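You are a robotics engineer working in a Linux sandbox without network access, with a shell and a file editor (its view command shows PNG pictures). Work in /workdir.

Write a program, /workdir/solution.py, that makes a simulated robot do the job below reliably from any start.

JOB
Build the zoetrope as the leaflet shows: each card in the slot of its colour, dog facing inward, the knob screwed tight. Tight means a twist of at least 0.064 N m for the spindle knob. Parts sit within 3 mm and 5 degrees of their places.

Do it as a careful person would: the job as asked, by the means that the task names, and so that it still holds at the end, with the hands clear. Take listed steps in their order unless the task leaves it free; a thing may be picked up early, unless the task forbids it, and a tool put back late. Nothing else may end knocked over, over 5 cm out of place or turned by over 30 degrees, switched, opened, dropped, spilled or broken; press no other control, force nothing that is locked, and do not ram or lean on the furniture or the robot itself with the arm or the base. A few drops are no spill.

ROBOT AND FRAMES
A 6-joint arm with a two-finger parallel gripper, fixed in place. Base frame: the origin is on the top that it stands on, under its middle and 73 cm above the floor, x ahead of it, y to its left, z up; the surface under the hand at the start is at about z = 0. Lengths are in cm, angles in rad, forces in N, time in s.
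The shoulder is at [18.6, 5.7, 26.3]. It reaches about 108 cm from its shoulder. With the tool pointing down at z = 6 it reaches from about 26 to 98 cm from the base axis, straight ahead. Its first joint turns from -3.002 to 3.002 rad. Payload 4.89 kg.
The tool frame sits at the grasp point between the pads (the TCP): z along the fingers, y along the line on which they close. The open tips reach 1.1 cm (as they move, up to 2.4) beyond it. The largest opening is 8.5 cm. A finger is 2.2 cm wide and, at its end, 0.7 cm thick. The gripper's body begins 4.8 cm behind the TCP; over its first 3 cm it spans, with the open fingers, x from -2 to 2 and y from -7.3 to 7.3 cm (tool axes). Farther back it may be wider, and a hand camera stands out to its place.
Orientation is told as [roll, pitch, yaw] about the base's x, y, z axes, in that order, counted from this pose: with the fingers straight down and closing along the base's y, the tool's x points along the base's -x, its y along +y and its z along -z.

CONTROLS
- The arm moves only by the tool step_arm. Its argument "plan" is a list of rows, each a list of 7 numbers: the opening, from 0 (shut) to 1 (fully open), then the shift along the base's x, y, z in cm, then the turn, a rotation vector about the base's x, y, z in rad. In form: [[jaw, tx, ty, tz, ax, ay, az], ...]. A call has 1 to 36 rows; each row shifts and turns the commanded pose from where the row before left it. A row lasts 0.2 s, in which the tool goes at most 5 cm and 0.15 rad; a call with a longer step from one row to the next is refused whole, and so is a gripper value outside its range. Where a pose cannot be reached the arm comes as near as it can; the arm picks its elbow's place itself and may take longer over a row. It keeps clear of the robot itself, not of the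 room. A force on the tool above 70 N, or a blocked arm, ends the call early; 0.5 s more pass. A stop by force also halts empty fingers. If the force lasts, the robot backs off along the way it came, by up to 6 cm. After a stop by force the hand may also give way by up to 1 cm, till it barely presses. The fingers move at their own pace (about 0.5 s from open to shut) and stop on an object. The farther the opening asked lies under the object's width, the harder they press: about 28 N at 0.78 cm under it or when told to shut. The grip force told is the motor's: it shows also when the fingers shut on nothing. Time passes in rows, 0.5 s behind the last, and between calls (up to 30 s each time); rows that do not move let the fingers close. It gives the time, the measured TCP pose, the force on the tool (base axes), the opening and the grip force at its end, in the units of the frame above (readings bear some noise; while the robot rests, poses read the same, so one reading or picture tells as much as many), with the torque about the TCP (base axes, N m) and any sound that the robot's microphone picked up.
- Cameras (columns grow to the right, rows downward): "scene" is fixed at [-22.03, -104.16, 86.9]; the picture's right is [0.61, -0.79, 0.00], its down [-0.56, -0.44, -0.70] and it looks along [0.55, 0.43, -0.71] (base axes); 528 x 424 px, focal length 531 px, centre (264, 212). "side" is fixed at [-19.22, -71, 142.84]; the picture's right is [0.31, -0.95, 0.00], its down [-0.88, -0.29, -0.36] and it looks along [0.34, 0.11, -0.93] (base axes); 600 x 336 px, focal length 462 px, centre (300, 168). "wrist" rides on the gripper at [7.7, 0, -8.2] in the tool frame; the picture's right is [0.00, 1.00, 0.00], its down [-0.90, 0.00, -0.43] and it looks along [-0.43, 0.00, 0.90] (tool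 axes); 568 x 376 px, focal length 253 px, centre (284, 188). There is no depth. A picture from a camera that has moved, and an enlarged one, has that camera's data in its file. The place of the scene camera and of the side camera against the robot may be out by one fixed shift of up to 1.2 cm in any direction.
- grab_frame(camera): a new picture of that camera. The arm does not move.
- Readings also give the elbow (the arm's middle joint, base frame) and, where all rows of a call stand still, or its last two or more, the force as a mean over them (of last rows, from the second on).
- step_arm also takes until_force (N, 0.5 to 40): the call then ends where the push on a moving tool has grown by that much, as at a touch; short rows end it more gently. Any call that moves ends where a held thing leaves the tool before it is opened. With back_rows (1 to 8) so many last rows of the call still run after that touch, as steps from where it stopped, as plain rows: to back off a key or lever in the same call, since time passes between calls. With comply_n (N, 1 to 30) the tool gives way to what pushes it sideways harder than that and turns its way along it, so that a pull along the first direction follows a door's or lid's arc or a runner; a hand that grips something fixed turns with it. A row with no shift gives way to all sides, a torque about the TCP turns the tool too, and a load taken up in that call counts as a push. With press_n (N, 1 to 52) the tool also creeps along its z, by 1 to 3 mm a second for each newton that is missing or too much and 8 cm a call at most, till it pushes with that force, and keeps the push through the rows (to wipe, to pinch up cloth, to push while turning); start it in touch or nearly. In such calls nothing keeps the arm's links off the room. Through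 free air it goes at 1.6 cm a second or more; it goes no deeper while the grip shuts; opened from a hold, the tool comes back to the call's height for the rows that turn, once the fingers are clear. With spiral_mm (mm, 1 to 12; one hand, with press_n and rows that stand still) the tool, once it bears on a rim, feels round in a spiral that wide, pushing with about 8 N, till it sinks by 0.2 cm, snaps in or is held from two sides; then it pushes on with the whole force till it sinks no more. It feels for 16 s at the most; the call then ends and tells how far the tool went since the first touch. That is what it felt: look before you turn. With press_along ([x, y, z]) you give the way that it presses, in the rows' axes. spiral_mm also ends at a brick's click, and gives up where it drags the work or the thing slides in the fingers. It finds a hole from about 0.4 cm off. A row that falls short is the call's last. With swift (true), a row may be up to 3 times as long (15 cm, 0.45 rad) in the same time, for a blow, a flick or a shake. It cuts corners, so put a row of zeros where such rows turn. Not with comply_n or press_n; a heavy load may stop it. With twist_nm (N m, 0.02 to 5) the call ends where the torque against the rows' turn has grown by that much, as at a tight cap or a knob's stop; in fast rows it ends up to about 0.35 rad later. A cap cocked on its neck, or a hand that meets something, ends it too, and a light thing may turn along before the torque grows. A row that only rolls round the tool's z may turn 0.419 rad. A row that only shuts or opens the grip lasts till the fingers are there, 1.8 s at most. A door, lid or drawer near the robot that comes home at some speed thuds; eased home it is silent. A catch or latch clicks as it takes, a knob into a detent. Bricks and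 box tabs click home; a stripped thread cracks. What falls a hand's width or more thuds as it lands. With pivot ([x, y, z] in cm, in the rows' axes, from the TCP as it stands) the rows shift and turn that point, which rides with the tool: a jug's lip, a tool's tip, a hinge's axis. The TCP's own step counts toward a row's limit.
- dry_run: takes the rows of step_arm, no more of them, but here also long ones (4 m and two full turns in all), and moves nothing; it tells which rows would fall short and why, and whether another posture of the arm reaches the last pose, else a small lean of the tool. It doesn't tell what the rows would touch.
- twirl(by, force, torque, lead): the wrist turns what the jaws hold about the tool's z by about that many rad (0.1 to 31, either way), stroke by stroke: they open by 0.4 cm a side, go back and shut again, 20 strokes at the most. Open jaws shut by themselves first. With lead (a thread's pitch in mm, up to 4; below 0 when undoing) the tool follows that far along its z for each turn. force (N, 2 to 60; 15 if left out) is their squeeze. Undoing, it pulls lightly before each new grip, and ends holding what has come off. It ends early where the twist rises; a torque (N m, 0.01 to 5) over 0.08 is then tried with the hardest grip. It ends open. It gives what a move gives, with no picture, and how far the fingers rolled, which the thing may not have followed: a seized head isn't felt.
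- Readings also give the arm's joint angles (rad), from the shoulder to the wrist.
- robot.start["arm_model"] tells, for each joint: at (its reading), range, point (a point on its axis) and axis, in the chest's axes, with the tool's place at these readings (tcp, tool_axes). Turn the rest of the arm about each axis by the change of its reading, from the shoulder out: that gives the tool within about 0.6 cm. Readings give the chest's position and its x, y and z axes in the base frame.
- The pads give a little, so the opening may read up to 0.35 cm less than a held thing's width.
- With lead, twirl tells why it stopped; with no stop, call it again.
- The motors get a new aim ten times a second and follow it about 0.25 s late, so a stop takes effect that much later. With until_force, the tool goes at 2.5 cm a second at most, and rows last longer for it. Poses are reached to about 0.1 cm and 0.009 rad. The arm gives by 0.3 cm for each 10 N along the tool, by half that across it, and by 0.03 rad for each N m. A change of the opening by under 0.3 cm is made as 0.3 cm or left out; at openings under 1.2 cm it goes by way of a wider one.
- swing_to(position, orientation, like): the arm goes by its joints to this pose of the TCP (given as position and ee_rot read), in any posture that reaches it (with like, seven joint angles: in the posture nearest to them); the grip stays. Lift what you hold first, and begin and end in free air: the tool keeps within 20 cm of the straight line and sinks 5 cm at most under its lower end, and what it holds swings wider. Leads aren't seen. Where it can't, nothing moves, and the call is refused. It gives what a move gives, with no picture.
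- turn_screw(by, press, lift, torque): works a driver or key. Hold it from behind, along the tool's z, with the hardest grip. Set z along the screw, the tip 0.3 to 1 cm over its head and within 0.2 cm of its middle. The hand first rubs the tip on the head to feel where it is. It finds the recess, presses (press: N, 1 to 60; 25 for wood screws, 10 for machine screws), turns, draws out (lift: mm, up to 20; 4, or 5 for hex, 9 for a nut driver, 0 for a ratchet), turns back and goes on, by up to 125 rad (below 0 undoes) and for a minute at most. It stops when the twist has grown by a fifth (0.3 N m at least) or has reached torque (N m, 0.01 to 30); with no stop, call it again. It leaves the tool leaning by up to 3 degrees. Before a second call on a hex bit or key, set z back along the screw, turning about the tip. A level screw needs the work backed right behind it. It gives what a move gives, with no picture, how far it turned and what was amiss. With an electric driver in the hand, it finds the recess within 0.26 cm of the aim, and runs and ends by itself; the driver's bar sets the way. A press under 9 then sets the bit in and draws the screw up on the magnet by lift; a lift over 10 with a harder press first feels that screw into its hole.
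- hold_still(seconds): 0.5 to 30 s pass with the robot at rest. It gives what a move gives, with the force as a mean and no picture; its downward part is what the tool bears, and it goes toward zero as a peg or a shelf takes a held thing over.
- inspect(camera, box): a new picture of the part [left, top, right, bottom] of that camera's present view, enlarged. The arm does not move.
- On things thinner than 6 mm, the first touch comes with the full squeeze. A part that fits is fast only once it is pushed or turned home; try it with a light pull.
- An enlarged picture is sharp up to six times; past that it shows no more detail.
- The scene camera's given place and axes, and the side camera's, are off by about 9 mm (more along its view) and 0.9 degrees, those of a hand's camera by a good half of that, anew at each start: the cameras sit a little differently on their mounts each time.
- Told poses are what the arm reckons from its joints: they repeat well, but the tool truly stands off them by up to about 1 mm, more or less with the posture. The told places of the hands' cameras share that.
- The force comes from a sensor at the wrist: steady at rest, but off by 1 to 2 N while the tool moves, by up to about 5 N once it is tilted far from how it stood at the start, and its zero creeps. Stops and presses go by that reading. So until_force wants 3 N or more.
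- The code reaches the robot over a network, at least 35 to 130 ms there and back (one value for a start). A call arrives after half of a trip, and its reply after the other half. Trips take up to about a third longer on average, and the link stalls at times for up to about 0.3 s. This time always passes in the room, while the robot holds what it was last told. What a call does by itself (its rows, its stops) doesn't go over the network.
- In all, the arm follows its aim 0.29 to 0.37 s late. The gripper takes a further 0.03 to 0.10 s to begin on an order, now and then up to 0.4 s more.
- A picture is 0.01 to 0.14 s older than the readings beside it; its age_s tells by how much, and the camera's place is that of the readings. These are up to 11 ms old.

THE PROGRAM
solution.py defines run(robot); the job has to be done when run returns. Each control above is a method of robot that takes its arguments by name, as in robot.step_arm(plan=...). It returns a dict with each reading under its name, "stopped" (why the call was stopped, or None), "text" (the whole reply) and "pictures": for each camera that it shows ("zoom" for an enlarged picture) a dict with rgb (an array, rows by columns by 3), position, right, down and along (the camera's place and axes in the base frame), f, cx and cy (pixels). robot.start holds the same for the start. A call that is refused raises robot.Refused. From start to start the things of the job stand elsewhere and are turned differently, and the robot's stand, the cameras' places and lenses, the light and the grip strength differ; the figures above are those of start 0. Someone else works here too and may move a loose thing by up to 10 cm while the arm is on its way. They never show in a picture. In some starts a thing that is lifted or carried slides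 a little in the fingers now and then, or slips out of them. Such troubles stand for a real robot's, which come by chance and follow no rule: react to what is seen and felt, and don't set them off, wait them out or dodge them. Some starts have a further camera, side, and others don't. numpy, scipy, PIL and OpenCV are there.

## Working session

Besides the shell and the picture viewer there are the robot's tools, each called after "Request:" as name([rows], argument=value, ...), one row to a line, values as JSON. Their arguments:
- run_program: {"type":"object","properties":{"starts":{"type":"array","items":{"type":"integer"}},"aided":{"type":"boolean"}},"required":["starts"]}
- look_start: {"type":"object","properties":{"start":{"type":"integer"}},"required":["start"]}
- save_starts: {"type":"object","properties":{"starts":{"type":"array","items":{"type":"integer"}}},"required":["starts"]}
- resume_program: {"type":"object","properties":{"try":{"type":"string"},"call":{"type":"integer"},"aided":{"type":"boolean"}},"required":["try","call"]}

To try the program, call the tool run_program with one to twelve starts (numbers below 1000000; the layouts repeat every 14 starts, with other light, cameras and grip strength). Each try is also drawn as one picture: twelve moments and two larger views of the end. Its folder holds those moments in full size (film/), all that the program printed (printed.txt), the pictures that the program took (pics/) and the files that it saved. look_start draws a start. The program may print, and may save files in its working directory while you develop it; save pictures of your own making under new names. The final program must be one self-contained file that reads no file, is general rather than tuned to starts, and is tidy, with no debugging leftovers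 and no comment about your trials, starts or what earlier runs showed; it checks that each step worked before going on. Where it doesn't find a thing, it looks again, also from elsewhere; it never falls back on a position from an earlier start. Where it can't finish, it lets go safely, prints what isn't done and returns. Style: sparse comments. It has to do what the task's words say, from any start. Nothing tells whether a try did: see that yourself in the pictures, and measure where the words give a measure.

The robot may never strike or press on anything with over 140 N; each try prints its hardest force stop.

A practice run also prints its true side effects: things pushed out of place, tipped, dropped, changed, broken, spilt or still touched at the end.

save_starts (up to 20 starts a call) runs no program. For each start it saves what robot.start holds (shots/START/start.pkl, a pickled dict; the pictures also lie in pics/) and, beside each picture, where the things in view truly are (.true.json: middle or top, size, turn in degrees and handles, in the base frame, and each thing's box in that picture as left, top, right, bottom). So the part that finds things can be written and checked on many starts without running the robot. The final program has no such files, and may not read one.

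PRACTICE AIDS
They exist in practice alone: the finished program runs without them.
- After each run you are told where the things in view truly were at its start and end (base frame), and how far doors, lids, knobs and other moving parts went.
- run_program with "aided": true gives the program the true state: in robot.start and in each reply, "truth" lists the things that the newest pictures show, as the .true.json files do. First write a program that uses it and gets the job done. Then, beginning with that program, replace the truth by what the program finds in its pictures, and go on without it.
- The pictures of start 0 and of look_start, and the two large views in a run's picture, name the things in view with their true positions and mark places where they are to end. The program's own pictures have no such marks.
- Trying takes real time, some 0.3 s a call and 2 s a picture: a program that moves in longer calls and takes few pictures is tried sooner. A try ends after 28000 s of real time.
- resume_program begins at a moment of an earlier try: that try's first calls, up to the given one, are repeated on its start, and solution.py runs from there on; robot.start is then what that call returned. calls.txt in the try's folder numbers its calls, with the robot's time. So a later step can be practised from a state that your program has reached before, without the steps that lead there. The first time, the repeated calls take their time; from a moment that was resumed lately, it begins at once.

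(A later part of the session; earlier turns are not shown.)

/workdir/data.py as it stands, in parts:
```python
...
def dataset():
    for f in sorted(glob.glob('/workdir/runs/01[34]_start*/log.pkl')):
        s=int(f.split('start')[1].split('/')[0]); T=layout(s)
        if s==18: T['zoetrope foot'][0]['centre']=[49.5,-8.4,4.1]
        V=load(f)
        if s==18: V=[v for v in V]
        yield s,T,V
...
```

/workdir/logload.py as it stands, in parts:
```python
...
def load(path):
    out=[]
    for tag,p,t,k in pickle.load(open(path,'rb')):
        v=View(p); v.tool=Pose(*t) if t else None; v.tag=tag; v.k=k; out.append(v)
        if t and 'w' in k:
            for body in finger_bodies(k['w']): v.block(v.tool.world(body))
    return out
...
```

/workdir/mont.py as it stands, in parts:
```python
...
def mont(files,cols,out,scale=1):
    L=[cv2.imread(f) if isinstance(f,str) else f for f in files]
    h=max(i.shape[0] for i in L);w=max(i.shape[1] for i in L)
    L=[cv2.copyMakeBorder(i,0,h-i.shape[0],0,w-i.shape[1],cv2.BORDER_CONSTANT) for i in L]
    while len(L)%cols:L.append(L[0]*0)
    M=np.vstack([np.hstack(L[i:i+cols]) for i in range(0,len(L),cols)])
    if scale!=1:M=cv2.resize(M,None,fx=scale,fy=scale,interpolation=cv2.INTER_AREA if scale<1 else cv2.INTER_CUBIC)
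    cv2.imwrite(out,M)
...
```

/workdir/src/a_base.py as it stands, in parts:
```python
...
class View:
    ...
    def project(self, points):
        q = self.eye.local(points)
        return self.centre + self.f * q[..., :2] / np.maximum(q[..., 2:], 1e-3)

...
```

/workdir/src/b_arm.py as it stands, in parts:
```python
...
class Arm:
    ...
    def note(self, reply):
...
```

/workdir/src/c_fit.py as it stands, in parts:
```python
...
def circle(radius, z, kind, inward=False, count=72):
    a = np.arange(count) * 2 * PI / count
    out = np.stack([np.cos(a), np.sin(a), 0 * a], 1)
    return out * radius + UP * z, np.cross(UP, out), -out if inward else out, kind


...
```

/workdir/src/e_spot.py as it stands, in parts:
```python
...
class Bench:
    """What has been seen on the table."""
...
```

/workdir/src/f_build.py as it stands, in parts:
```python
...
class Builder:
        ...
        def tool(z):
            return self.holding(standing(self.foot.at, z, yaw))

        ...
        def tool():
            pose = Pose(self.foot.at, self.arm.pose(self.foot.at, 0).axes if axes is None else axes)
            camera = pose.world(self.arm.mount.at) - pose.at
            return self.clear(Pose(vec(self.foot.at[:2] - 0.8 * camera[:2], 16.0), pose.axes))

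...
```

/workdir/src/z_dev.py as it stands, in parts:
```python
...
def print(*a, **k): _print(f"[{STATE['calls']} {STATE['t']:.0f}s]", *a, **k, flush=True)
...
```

```bash
cd /workdir; cat runs/017_start4/printed.txt | cut -c1-220 | grep -v "     fit" | sed -n 1,200p; cat logload.py mont.py
```

```text
[1 1s]  > refind_foot 34.0
[8 7s] Could not find the foot and the parts: the foot has moved
[8 7s]  > recover
[10 10s]  > refind_foot
[29 36s]    calibrated [56.45 -7.97  0.  ] [ 7.56 -0.51 -7.51]
[29 36s]  > survey
[44 51s]  > thread collar 2.0
[47 57s]    located collar [ 72.01 -11.2    0.  ] 0
[48 57s]    grip (array([ 72.01, -11.2 ,   2.66]), 1.14, array([0., 0.]))
[51 63s]  > take collar [ 71.96 -11.24   0.  ] [ 71.96 -11.24   2.66]
[66 82s]      hold change [ 0.06 -0.02 -0.05] [-0.    0.52  0.  ] w 2.39
[66 82s]      truth bearing collar [ 0.01  0.04 -0.05] tilt 0 mine 0.5
[75 94s]      lower 7.4 True 7.36 [-0.7 -0.3  0. ]
[76 97s]      lower 2.5 True 2.59 [-0.8 -0.5 -0.5]
[77 100s]    ! ["stopped in row 11: the force on the tool changed by as much as was asked; the commanded pose now lies on the row's line, as far along as the tool got"] [56.43, -7.96, 4.63] F [-0.5, -0.4, 0.9] w 2.39
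[77 100s]      lower 1.5 False 2.03 [-0.5 -0.4  0.9]
[80 104s]  > thread washer 3.8
[83 107s]    located washer [ 56.83 -37.21   2.1 ] 0
[84 107s]    grip (array([ 56.83, -37.21,   4.2 ]), 0.0, array([0., 0.]))
[87 111s]  > take washer [ 56.83 -37.27   2.1 ] [ 56.83 -37.27   4.2 ]
[102 130s]      hold change [-0.01 -0.02 -0.  ] [-0. -0. -0.] w 2.6
[102 130s]      truth nylon washer [-0.05  0.1   0.02] tilt 0 mine 0.1
[112 143s]      lower 7.4 True 7.37 [-0.6 -0.9  0.5]
[113 145s]      lower 4.3 True 4.34 [-0.6 -0.4  0.3]
[114 148s]    ! ["stopped in row 11: the force on the tool changed by as much as was asked; the commanded pose now lies on the row's line, as far along as the tool got"] [56.43, -7.97, 5.94] F [-1.0, -0.3, 0.7] w 2.6
[114 148s]      lower 3.3 False 3.78 [-1.  -0.3  0.7]
[117 152s]  > thread turntable 4.1
[122 156s]    located turntable [ 89.25 -44.37   0.  ] 15
[127 156s]    grip (array([ 88.97, -44.36,   3.46]), -2.56, array([ 0.12, -0.01]))
[130 163s]  > take turntable [ 89.43 -44.33   0.09] [ 89.15 -44.31   3.46]
[144 186s]      hold change [ 0.09 -0.01  0.04] [-0.24 -0.25 -2.9 ] w 2.6
[144 186s]      truth slotted turntable [-0.02 -0.04 -0.01] tilt 0 mine 0.5
[153 199s]      lower 7.4 True 7.4 [-1.2 -0.6 -1.2]
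[154 201s]      lower 4.6 True 4.63 [-0.6 -0.3 -1. ]
[155 204s]    ! ["stopped in row 11: the force on the tool changed by as much as was asked; the commanded pose now lies on the row's line, as far along as the tool got"] [56.09, -8.04, 7.53] F [-1.2, -0.6, 0.3] w 2.6
[155 204s]      lower 3.6 False 4.11 [-1.2 -0.6  0.3]
[158 208s]  > thread washer 6.9
[161 213s]    located washer [ 60.74 -41.14   2.1 ] 0
[162 213s]    grip (array([ 60.74, -41.14,   4.2 ]), 0.0, array([0., 0.]))
[165 217s]  > take washer [ 60.81 -41.23   2.1 ] [ 60.81 -41.23   4.2 ]
[178 234s]      hold change [ 0.03 -0.02 -0.  ] [-0.   -0.02  0.  ] w 2.6
[178 234s]      truth nylon washer [-0.02 -0.   -0.03] tilt 0 mine 0.4
[184 243s]      lower 7.4 True 7.45 [-0.3 -0.9  0.9]
[185 244s]      lower 7.4 True 7.34 [-0.2 -0.4 -0.2]
[186 246s]    ! ["stopped in row 7: the force on the tool changed by as much as was asked; the commanded pose now lies on the row's line, as far along as the tool got"] [56.44, -8.0, 9.31] F [-1.0, -0.2, 0.5] w 2.6
[186 246s]      lower 6.4 False 7.17 [-1.  -0.2  0.5]
[189 249s]  > start_knob
[192 252s]    located knob [50.21 10.51  0.  ] 0
[193 252s]    grip (array([50.21, 10.51,  3.13]), 0.29, array([0., 0.]))
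[196 256s]  > take knob [50.07 10.5   0.  ] [50.07 10.5   3.13]
[206 270s]      hold change [ 0.   -0.03 -0.12] [ 0.   -1.75 -0.  ] w 2.94
[206 270s]      truth spindle knob [-0.11 -0.01 -0.06] tilt 0 mine 1.6
[217 284s]    ! ["stopped in row 7: the force on the tool changed by as much as was asked; the commanded pose now lies on the row's line, as far along as the tool got"] [56.33, -7.88, 11.19] F [-0.8, -0.7, 1.0] w 2.94
[217 284s]      lower 7.4 False 8.17 [-0.8 -0.7  1. ]
[276 464s]    ! ['stopped in row 17: the torque grew by the amount asked; the commanded pose is now the measured one'] [56.42, -7.97, 10.01] F [-1.5, 0.3, 0.2] w 2.94
[284 471s] twists [0.09, 0.09, 0.12, 0.11, 0.13, 0.12, 0.24, 0.24]
[284 471s] turned 37.51093249007769
[287 474s]  > set_card 0
[290 477s]    located red card [40.68 -1.52  1.6 ] 159
[298 483s]  > take red card [40.82 -1.53  1.61] [40.82 -1.53  9.83]
[309 497s]      hold change [-0.03 -0.01  0.24] [ 0.   -0.24 -0.  ] w 0.28
[309 497s]      truth picture card [ 0.    0.06 -0.08] tilt 0 mine 0.4
[313 501s]      hold change [ 0.02  0.01 -0.05] [-0.   -0.14  0.  ] w 0.28
[313 501s]      truth picture card [ 0.01  0.06 -0.13] tilt 0 mine 0.3
[316 507s]      lower 6.7 True 6.63 [-0.7 -0.2 -0.3]
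[323 519s]    ! ["stopped in row 25: the force on the tool changed by as much as was asked; the commanded pose now lies on the row's line, as far along as the tool got"] [62.78, -5.15, 13.06] F [-0.6, 0.1, 1.5] w 0.28
[323 519s]      lower 4.18 False 4.65 [-0.6  0.1  1.5]
[326 523s]  > set_card 1
[329 525s]    located orange card [ 71.33 -23.61   1.6 ] 151
[341 536s]  > take orange card [ 71.27 -23.83   1.7 ] [ 71.27 -23.83   9.92]
[351 550s]    ! ['stopped in row 1: the held thing left the tool; the commanded pose is now the measured one'] [71.32, -23.81, 12.62] F [-0.8, -0.3, -0.4] w 0.0
[352 550s]      hold change [0.54 0.02 0.49] [-0.   10.15  0.  ] w 0.0
[352 550s]      truth picture card [-0.14  0.2  -2.27] tilt 3 mine 10.2
[356 555s] Could not set in the orange card: the orange card is not to be made out in the fingers
[356 555s]  > recover
[365 572s]    ! ["stopped in row 8: the force on the tool changed by as much as was asked; the commanded pose now lies on the row's line, as far along as the tool got"] [70.41, -23.36, 11.97] F [-0.6, -0.7, 1.5] w 0.0
[365 572s]      lower 1.2 False 3.33 [-0.6 -0.7  1.5]
[368 576s]  > set_card 1
[371 578s]    located orange card [ 71.46 -23.34   1.6 ] 153
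[383 587s]    located orange card [ 71.42 -23.3    1.6 ] 151
[395 598s]  > take orange card [ 71.43 -23.61   1.63] [ 71.43 -23.61   9.85]
[401 607s]      hold change [-0.05 -0.01  0.08] [-0.    0.14 -0.  ] w 0.28
[401 607s]      truth picture card [-0.09  0.03  0.09] tilt 0 mine 0.3
[405 611s]      hold change [-0.02  0.01  0.03] [-0.    0.03  0.  ] w 0.28
[405 611s]      truth picture card [0.03 0.04 0.13] tilt 0 mine 0.1
[413 624s]      lower 6.7 True 6.59 [-1.1 -0.3  0. ]
[419 635s]      lower 4.19 True 4.38 [-1.7 -0.2  4.3]
[422 640s]  > set_card 2
[422 640s]  > search yellow card
[437 652s]    located yellow card [34.96  5.88  1.6 ] 158
[449 664s]  > take yellow card [35.06  5.97  1.63] [35.06  5.97  9.84]
[457 675s]      hold change [-0.05 -0.02  0.05] [ 0.    0.13 -0.  ] w 0.28
[457 675s]      truth picture card [-0.06 -0.01  0.  ] tilt 0 mine 0.1
[460 680s]      hold change [-0.    0.01  0.64] [ 0.    0.47 -0.  ] w 0.28
[460 680s]      truth picture card [0.06 0.05 0.08] tilt 0 mine 0.3
[463 688s]      lower 6.7 True 6.68 [-0.7 -1.2  0.7]
[465 694s]      lower 4.21 True 4.34 [-1.2 -1.1  5.6]
[465 694s]   the yellow card stopped -0.5 cm above its seat
[469 698s]      hold change [-0.04  0.01  0.07] [-0.   -0.04  0.  ] w 0.28
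[469 698s]      truth picture card [0.11 0.1  0.17] tilt 1 mine 0.3
[473 706s]      lower 6.7 True 6.7 [-0.6 -0.6  0.7]
[476 714s]      lower 4.21 True 4.29 [-1.1 -0.3  2.9]
[476 714s]   the yellow card stopped -0.5 cm above its seat
[480 717s]      hold change [ 0.01 -0.   -0.02] [ 0.   -0.02 -0.  ] w 0.28
[480 717s]      truth picture card [0.08 0.06 0.21] tilt 1 mine 0.1
[488 730s]      lower 6.7 True 6.74 [-0.5 -0.3  0.1]
[495 742s]      lower 4.19 True 4.33 [-1.1 -0.6  5.3]
[495 742s]   the yellow card stopped -0.5 cm above its seat
[495 742s] Could not set in the yellow card: the yellow card does not go in
[495 742s]  > recover
[505 763s]    ! ["stopped in row 12: the force on the tool changed by as much as was asked; the commanded pose now lies on the row's line, as far along as the tool got"] [34.89, 6.07, 11.66] F [-0.1, 0.3, 1.4] w 0.28
[505 763s]      lower 1.13 False 2.67 [-0.1  0.3  1.4]
[508 767s]  > set_card 2
[511 769s]    located yellow card [36.39  5.51  1.6 ] 155
[523 778s]    located yellow card [36.42  5.54  1.6 ] 156
[535 787s]    located yellow card [36.42  5.58  1.6 ] 157
[547 797s]    located yellow card [36.42  5.48  1.6 ] 153
[555 803s] Could not set in the yellow card: found no way to take the yellow card
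[555 803s]  > recover
[557 806s]  > set_card 2
[560 808s]    located yellow card [36.4   5.56  1.6 ] 156
[572 817s]    located yellow card [36.35  5.48  1.6 ] 153
[584 827s]    located yellow card [36.37  5.56  1.6 ] 155
[596 836s]    located yellow card [36.42  5.55  1.6 ] 157
[604 842s] Could not set in the yellow card: found no way to take the yellow card
[604 842s]  > recover
[606 846s]  > set_card 2
[609 847s]    located yellow card [36.39  5.49  1.6 ] 155
[621 856s]    located yellow card [36.4   5.53  1.6 ] 155
[633 866s]    located yellow card [36.43  5.52  1.6 ] 155
[645 876s]    located yellow card [36.42  5.51  1.6 ] 155
[653 882s] Could not set in the yellow card: found no way to take the yellow card
[653 882s]  > recover
[655 885s] Not done: set in the yellow card; set in the green card; set in the teal card; set in the blue card; set in the purple card; set in the pink card; put on the ring
[656 886s] cpu 14
import pickle,sys,os,json,glob
for f in ('a_base','b_arm','c_fit','d_parts','e_spot'): exec(open(f'/workdir/src/{f}.py').read())
from mont import mont
np.set_printoptions(precision=3,suppress=True,linewidth=150)
def load(path):
    out=[]
    for tag,p,t,k in pickle.load(open(path,'rb')):
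        v=View(p); v.tool=Pose(*t) if t else None; v.tag=tag; v.k=k; out.append(v)
        if t and 'w' in k:
            for body in finger_bodies(k['w']): v.block(v.tool.world(body))
    return out
def draw(v,pose,outline,im=None,col=(255,255,0),gain=1.5):
    im=np.clip(v.rgb[...,::-1]*gain,0,255).astype(np.uint8).copy() if im is None else im
    for o in outline:
        for p in v.project(pose.world(o[0])): cv2.circle(im,tuple((np.clip(p,-999,9999)*16).round().astype(int).tolist()),14,col,-1,cv2.LINE_AA,4)
    return im
import sys,cv2,numpy as np
def mont(files,cols,out,scale=1):
    L=[cv2.imread(f) if isinstance(f,str) else f for f in files]
    h=max(i.shape[0] for i in L);w=max(i.shape[1] for i in L)
    L=[cv2.copyMakeBorder(i,0,h-i.shape[0],0,w-i.shape[1],cv2.BORDER_CONSTANT) for i in L]
    while len(L)%cols:L.append(L[0]*0)
    M=np.vstack([np.hstack(L[i:i+cols]) for i in range(0,len(L),cols)])
    if scale!=1:M=cv2.resize(M,None,fx=scale,fy=scale,interpolation=cv2.INTER_AREA if scale<1 else cv2.INTER_CUBIC)
    cv2.imwrite(out,M)
if __name__=='__main__':
    mont(sys.argv[4:],int(sys.argv[1]),sys.argv[3],float(sys.argv[2]))
```

```bash
cd /workdir; cat > lv.py <<'EOF'
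# usage: lv.py run out cols call1 call2 ... | tag:xyz  (draws fits)
from logload import *
run,out,cols=sys.argv[1:4]
V=load(glob.glob(f'runs/{run}*/log.pkl')[0])
sel=[]
for a in sys.argv[4:]:
    if a=='list':
        for v in V: print(v.k['call'],v.tag,[round(f[0],2) for f in v.k['fits']])
    elif a.startswith('tag:'): sel+=[v for v in V if v.tag.startswith(a[4:])]
    elif '-' in a:
        lo,hi=map(int,a.split('-')); sel+=[v for v in V if lo<=v.k['call']<=hi]
    else: sel+=[min(V,key=lambda v:abs(v.k['call']-int(a)))]
ims=[]
for v in sel:
    im=np.clip(v.rgb[...,::-1]*1.3,0,255).astype(np.uint8).copy()
    if not os.environ.get('RAW'):
      for (q,pts),col in zip(v.k['fits'],[(255,255,0),(0,255,255),(255,0,255),(0,255,0)]*9):
        for p in v.project(pts): cv2.circle(im,tuple((np.clip(p,-999,9999)*16).round().astype(int).tolist()),14,col,-1,cv2.LINE_AA,4)
    im=cv2.resize(im,(568,376))
    cv2.putText(im,f"{v.k['call']} {v.tag[:34]} {[round(f[0],2) for f in v.k['fits']][:4]}",(4,14),0,0.45,(255,255,255),1,cv2.LINE_AA)
    ims.append(im)
if ims: mont(ims,int(cols),out)
EOF
python lv.py 017 /tmp/a.png 3 352 371 377 380 460 511 517 520 313
```

```text
(no output)
```

View /tmp/a.png

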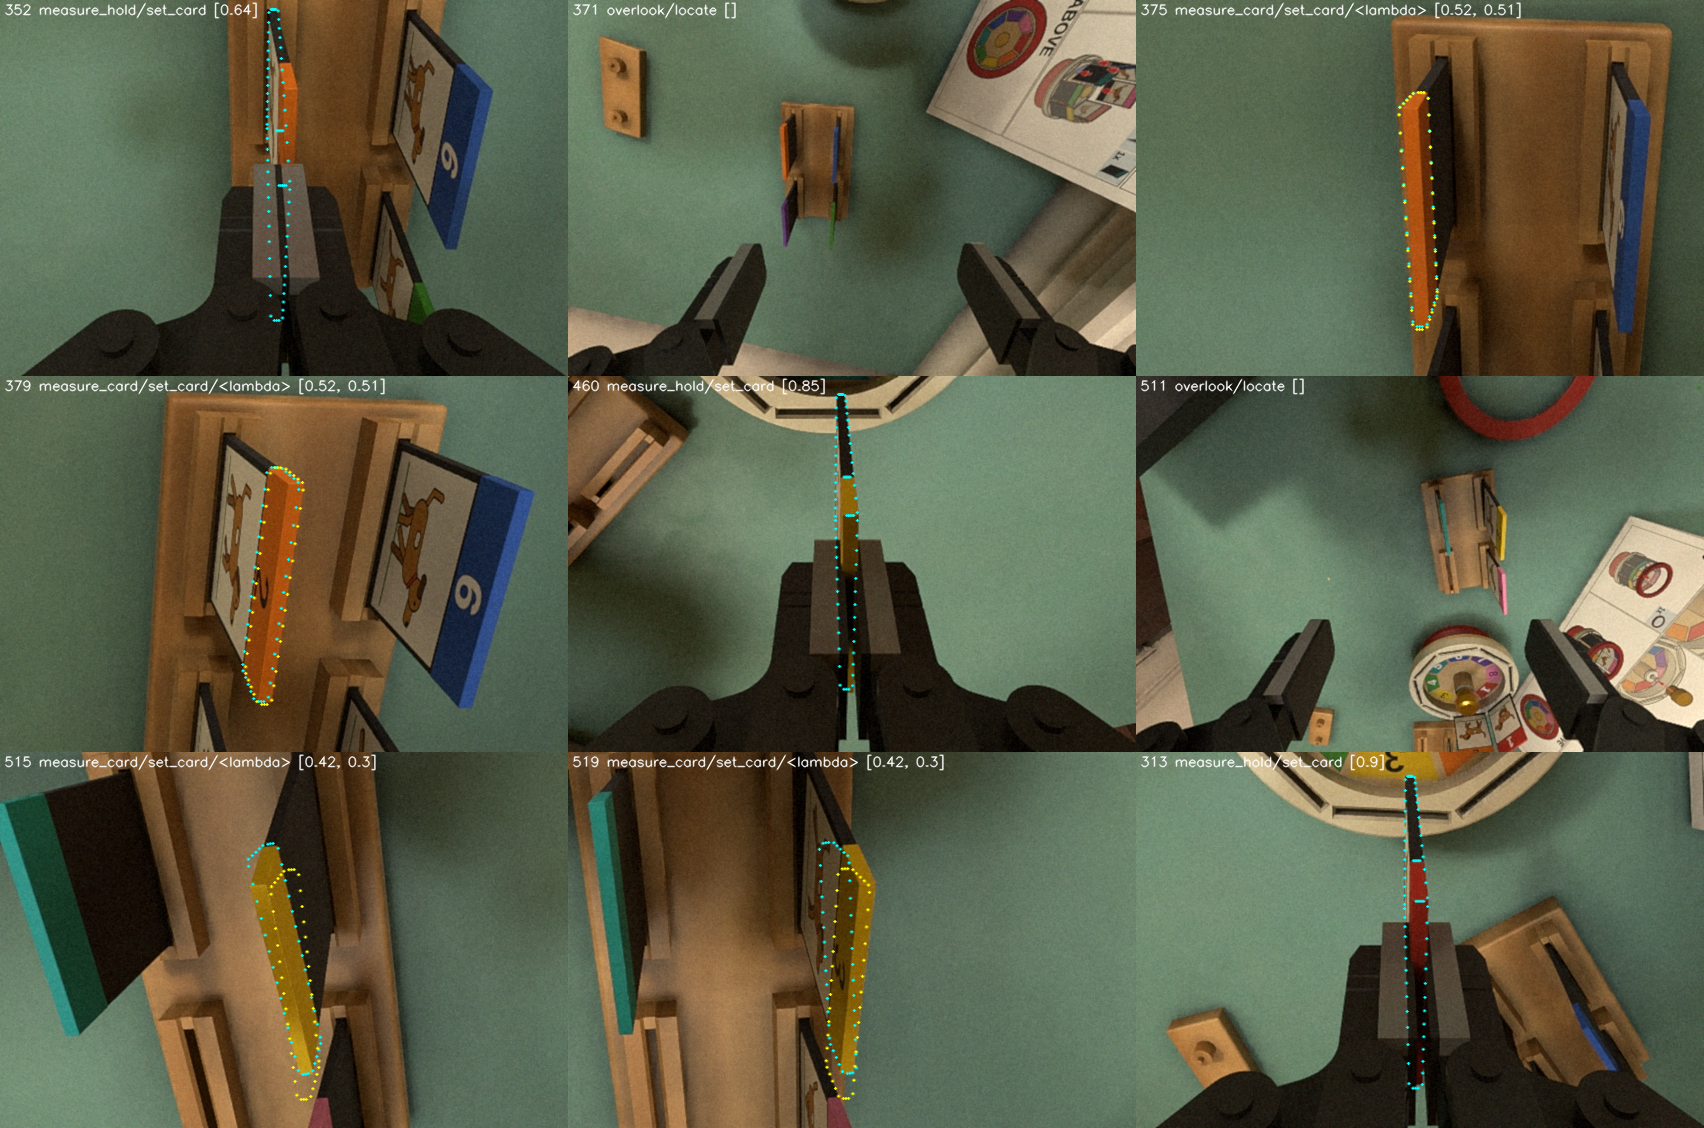

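```bash
cd /workdir; cat lay.py; cat data.py; python - <<'EOF'
import json,glob
f=glob.glob('/workdir/shots/4/pics/*scene*.true.json')[0]
d=json.load(open(f))
for t in (d if isinstance(d,list) else d.get('things',d)): print(t)
EOF
```

```text
import json,glob,numpy as np,cv2,pickle,math
from mont import mont
L=[]
for s in range(14):
    im=np.full((420,420,3),255,np.uint8); k=2.4
    P=lambda p:(int(210-p[1]*k*1),int(340-p[0]*k))
    seen=set()
    for f in glob.glob(f'shots/{s}/pics/*.true.json'):
        for t in json.load(open(f))['things']:
            key=(t['name'],tuple(t['centre']))
            if key in seen: continue
            seen.add(key)
            c=t['centre'];n=t['name'];sz=t['size']
            col={'zoetrope foot':(0,0,255),'rim ring':(0,0,160),'slotted turntable':(200,0,200),'bearing collar':(0,160,200),'spindle knob':(0,100,100),'nylon washer':(255,0,0)}.get(n,(0,0,0))
            if n in('picture card','card rack','peg block'):
                b=cv2.boxPoints(((0,0),(sz[0],sz[1]),t['yaw']))+c[:2]
                cv2.polylines(im,[np.array([P(p) for p in b])],True,col,1)
            else: cv2.circle(im,P(c),int(sz[0]/2*k),col,-1 if n!='rim ring' else 2)
    st=pickle.load(open(f'shots/{s}/start.pkl','rb'))
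    cv2.circle(im,P([6,0]),int(92*k),(200,200,200),1); cv2.circle(im,P([6,0]),int(10*k),(100,100,100),1)
    cv2.drawMarker(im,P(st['position']),(0,160,0))
    cv2.putText(im,f"{s} z{st['position'][2]:.0f} {list(st['pictures'])}",(5,15),0,.45,(0,0,0))
    L.append(im)
mont(L,4,'pics/lay.png')
from logload import *
def layout(s):
    best={}
    for k in range(s%14,54,14):
        for f in glob.glob(f'/workdir/shots/{k}/pics/*.true.json'):
            T=json.load(open(f))['things']
            for n in {t['name'] for t in T}:
                L=[t for t in T if t['name']==n]
                if len(L)>len(best.get(n,[])): best[n]=L
    return best
def dataset():
    for f in sorted(glob.glob('/workdir/runs/01[34]_start*/log.pkl')):
        s=int(f.split('start')[1].split('/')[0]); T=layout(s)
        if s==18: T['zoetrope foot'][0]['centre']=[49.5,-8.4,4.1]
        V=load(f)
        if s==18: V=[v for v in V]
        yield s,T,V
def cardpose(t): return standing(t['centre'],1.6,math.radians(t['yaw']+180))
PAL=np.array([(0,0,255),(0,128,255),(0,255,255),(0,200,0),(200,200,0),(255,0,0),(160,0,120),(200,130,255),(70,100,70),(255,255,255),(110,150,190),(40,70,110),(0,150,170)],np.uint8)
{'name': 'zoetrope foot', 'centre': [56.7, -14.7, 4.1], 'size': [12.8, 12.8, 8.2], 'yaw': -78.0, 'tilt': 0, 'foot_top_z': [0.0, 8.2], 'box': [201, 185, 248, 224]}
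{'name': 'picture card', 'centre': [40.8, -1.5, 5.5], 'size': [5.0, 0.3, 7.8], 'yaw': -21.0, 'tilt': 0, 'foot_top_z': [1.6, 9.4], 'box': [239, 227, 254, 259]}
{'name': 'picture card', 'centre': [71.3, -23.8, 5.5], 'size': [5.0, 0.3, 7.8], 'yaw': -29.0, 'tilt': 0, 'foot_top_z': [1.6, 9.4], 'box': [195, 147, 205, 174]}
{'name': 'picture card', 'centre': [35.0, 6.0, 5.5], 'size': [5.0, 0.3, 7.8], 'yaw': -21.0, 'tilt': 0, 'foot_top_z': [1.6, 9.4], 'box': [242, 257, 258, 292]}
{'name': 'picture card', 'centre': [80.7, -23.3, 5.5], 'size': [5.0, 0.3, 7.8], 'yaw': -29.0, 'tilt': 0, 'foot_top_z': [1.6, 9.4], 'box': [170, 139, 180, 165]}
{'name': 'picture card', 'centre': [33.3, 1.3, 5.5], 'size': [5.0, 0.3, 7.8], 'yaw': -21.0, 'tilt': 0, 'foot_top_z': [1.6, 9.4], 'box': [261, 246, 276, 280]}
{'name': 'picture card', 'centre': [73.7, -19.4, 5.5], 'size': [5.0, 0.3, 7.8], 'yaw': -29.0, 'tilt': 0, 'foot_top_z': [1.6, 9.4], 'box': [179, 151, 190, 178]}
{'name': 'picture card', 'centre': [78.3, -27.7, 5.5], 'size': [5.0, 0.3, 7.8], 'yaw': -29.0, 'tilt': 0, 'foot_top_z': [1.6, 9.4], 'box': [185, 135, 195, 160]}
{'name': 'picture card', 'centre': [42.5, 3.2, 5.5], 'size': [5.0, 0.3, 7.8], 'yaw': -21.0, 'tilt': 0, 'foot_top_z': [1.6, 9.4], 'box': [221, 237, 236, 270]}
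{'name': 'slotted turntable', 'centre': [89.4, -44.3, 1.4], 'size': [15.8, 15.8, 2.8], 'yaw': -74.0, 'tilt': 0, 'foot_top_z': [0.0, 2.8], 'box': [174, 117, 219, 144]}
{'name': 'rim ring', 'centre': [23.7, 15.5, 0.7], 'size': [16.2, 16.2, 1.3], 'yaw': 52.0, 'tilt': 0, 'foot_top_z': [0.0, 1.3], 'box': [232, 311, 315, 390]}
{'name': 'bearing collar', 'centre': [71.9, -11.2, 0.9], 'size': [2.4, 2.4, 1.8], 'yaw': -49.0, 'tilt': 0, 'foot_top_z': [0.0, 1.8], 'box': [169, 191, 178, 201]}
{'name': 'nylon washer', 'centre': [56.8, -37.2, 2.3], 'size': [2.6, 2.6, 0.3], 'yaw': 135.0, 'tilt': 0, 'foot_top_z': [2.1, 2.4], 'box': [262, 160, 270, 166]}
{'name': 'nylon washer', 'centre': [60.8, -41.1, 2.3], 'size': [2.6, 2.6, 0.3], 'yaw': 135.0, 'tilt': 0, 'foot_top_z': [2.1, 2.4], 'box': [257, 151, 265, 156]}
{'name': 'spindle knob', 'centre': [50.0, 10.5, 1.2], 'size': [3.0, 3.0, 2.4], 'yaw': 114.0, 'tilt': 0, 'foot_top_z': [0.0, 2.4], 'box': [177, 268, 191, 283]}
{'name': 'peg block', 'centre': [58.8, -39.2, 1.3], 'size': [10.0, 4.0, 2.5], 'yaw': -45.0, 'tilt': 0, 'foot_top_z': [0.0, 2.5], 'box': [254, 152, 274, 173]}
```

```bash
cd /workdir; python - <<'EOF'
import glob,cv2
from mont import mont
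L=[]
for s in range(14):
    f=[x for k in range(s,54,14) for x in glob.glob(f'shots/{k}/pics/*scene.png')][0]
    im=cv2.imread(f)[40:400,60:500]; cv2.putText(im,str(s),(5,20),0,.7,(255,255,255),2); L.append(im)
mont(L,4,'/tmp/a.png',0.9)
EOF
```

```text
(no output)
```

View /tmp/a.png

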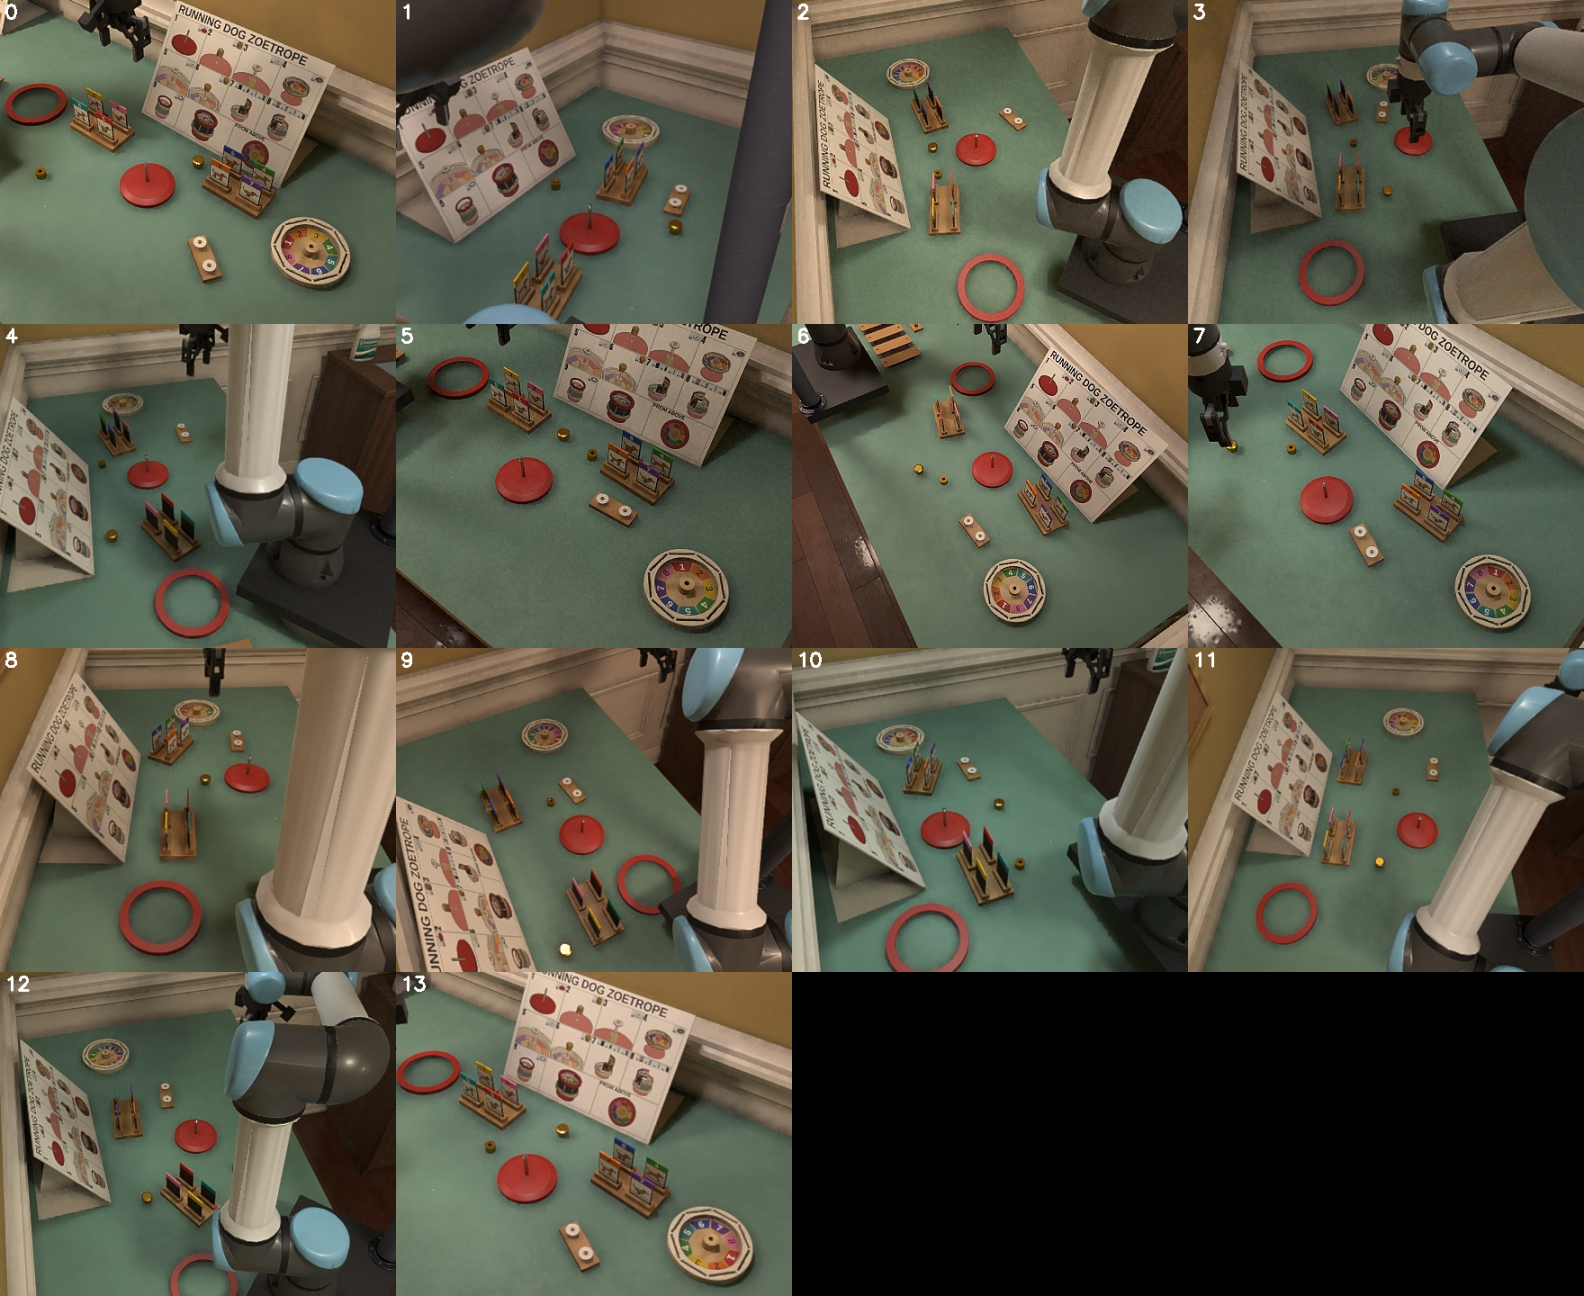

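```bash
cd /workdir; cat > t_wall.py <<'EOF'
from data import *
ims=[]
for s,T,V in dataset():
    foot=np.array(T['zoetrope foot'][0]['centre'])
    b=Bench(foot)
    vs=[v for v in V if v.tool and v.tool.at[2]>32][-4:]
    for v in vs: b.note(v)
    d=b.CELL*cv2.distanceTransform((~b.bare).astype(np.uint8),cv2.DIST_L2,3)
    near=b.CELL*cv2.distanceTransform((d<12).astype(np.uint8),cv2.DIST_L2,3)<17
    h=np.where(near,np.minimum(2.5*d,27),0)
    h=cv2.dilate(h,cv2.getStructuringElement(cv2.MORPH_ELLIPSE,(5,5)))
    im=np.dstack([b.bare*90,b.bare*90+(h>11)*80,h*9]).astype(np.uint8)
    im=cv2.resize(im,None,fx=1.8,fy=1.8,interpolation=cv2.INTER_NEAREST)
    for n,L in T.items():
        for t in L:
            p=((np.array(t['centre'][:2])-foot[:2]+66)/0.6*1.8).astype(int)
            cv2.circle(im,tuple(p.tolist()),int(t['size'][0]/2*3) if n not in('card rack','peg block') else 1,(255,255,255),1)
    cv2.putText(im,f"{s%14} {len(vs)}",(5,20),0,.7,(255,255,255),2); ims.append(im)
mont(ims,4,'/tmp/a.png')
EOF
python t_wall.py
```

```text
(no output)
```

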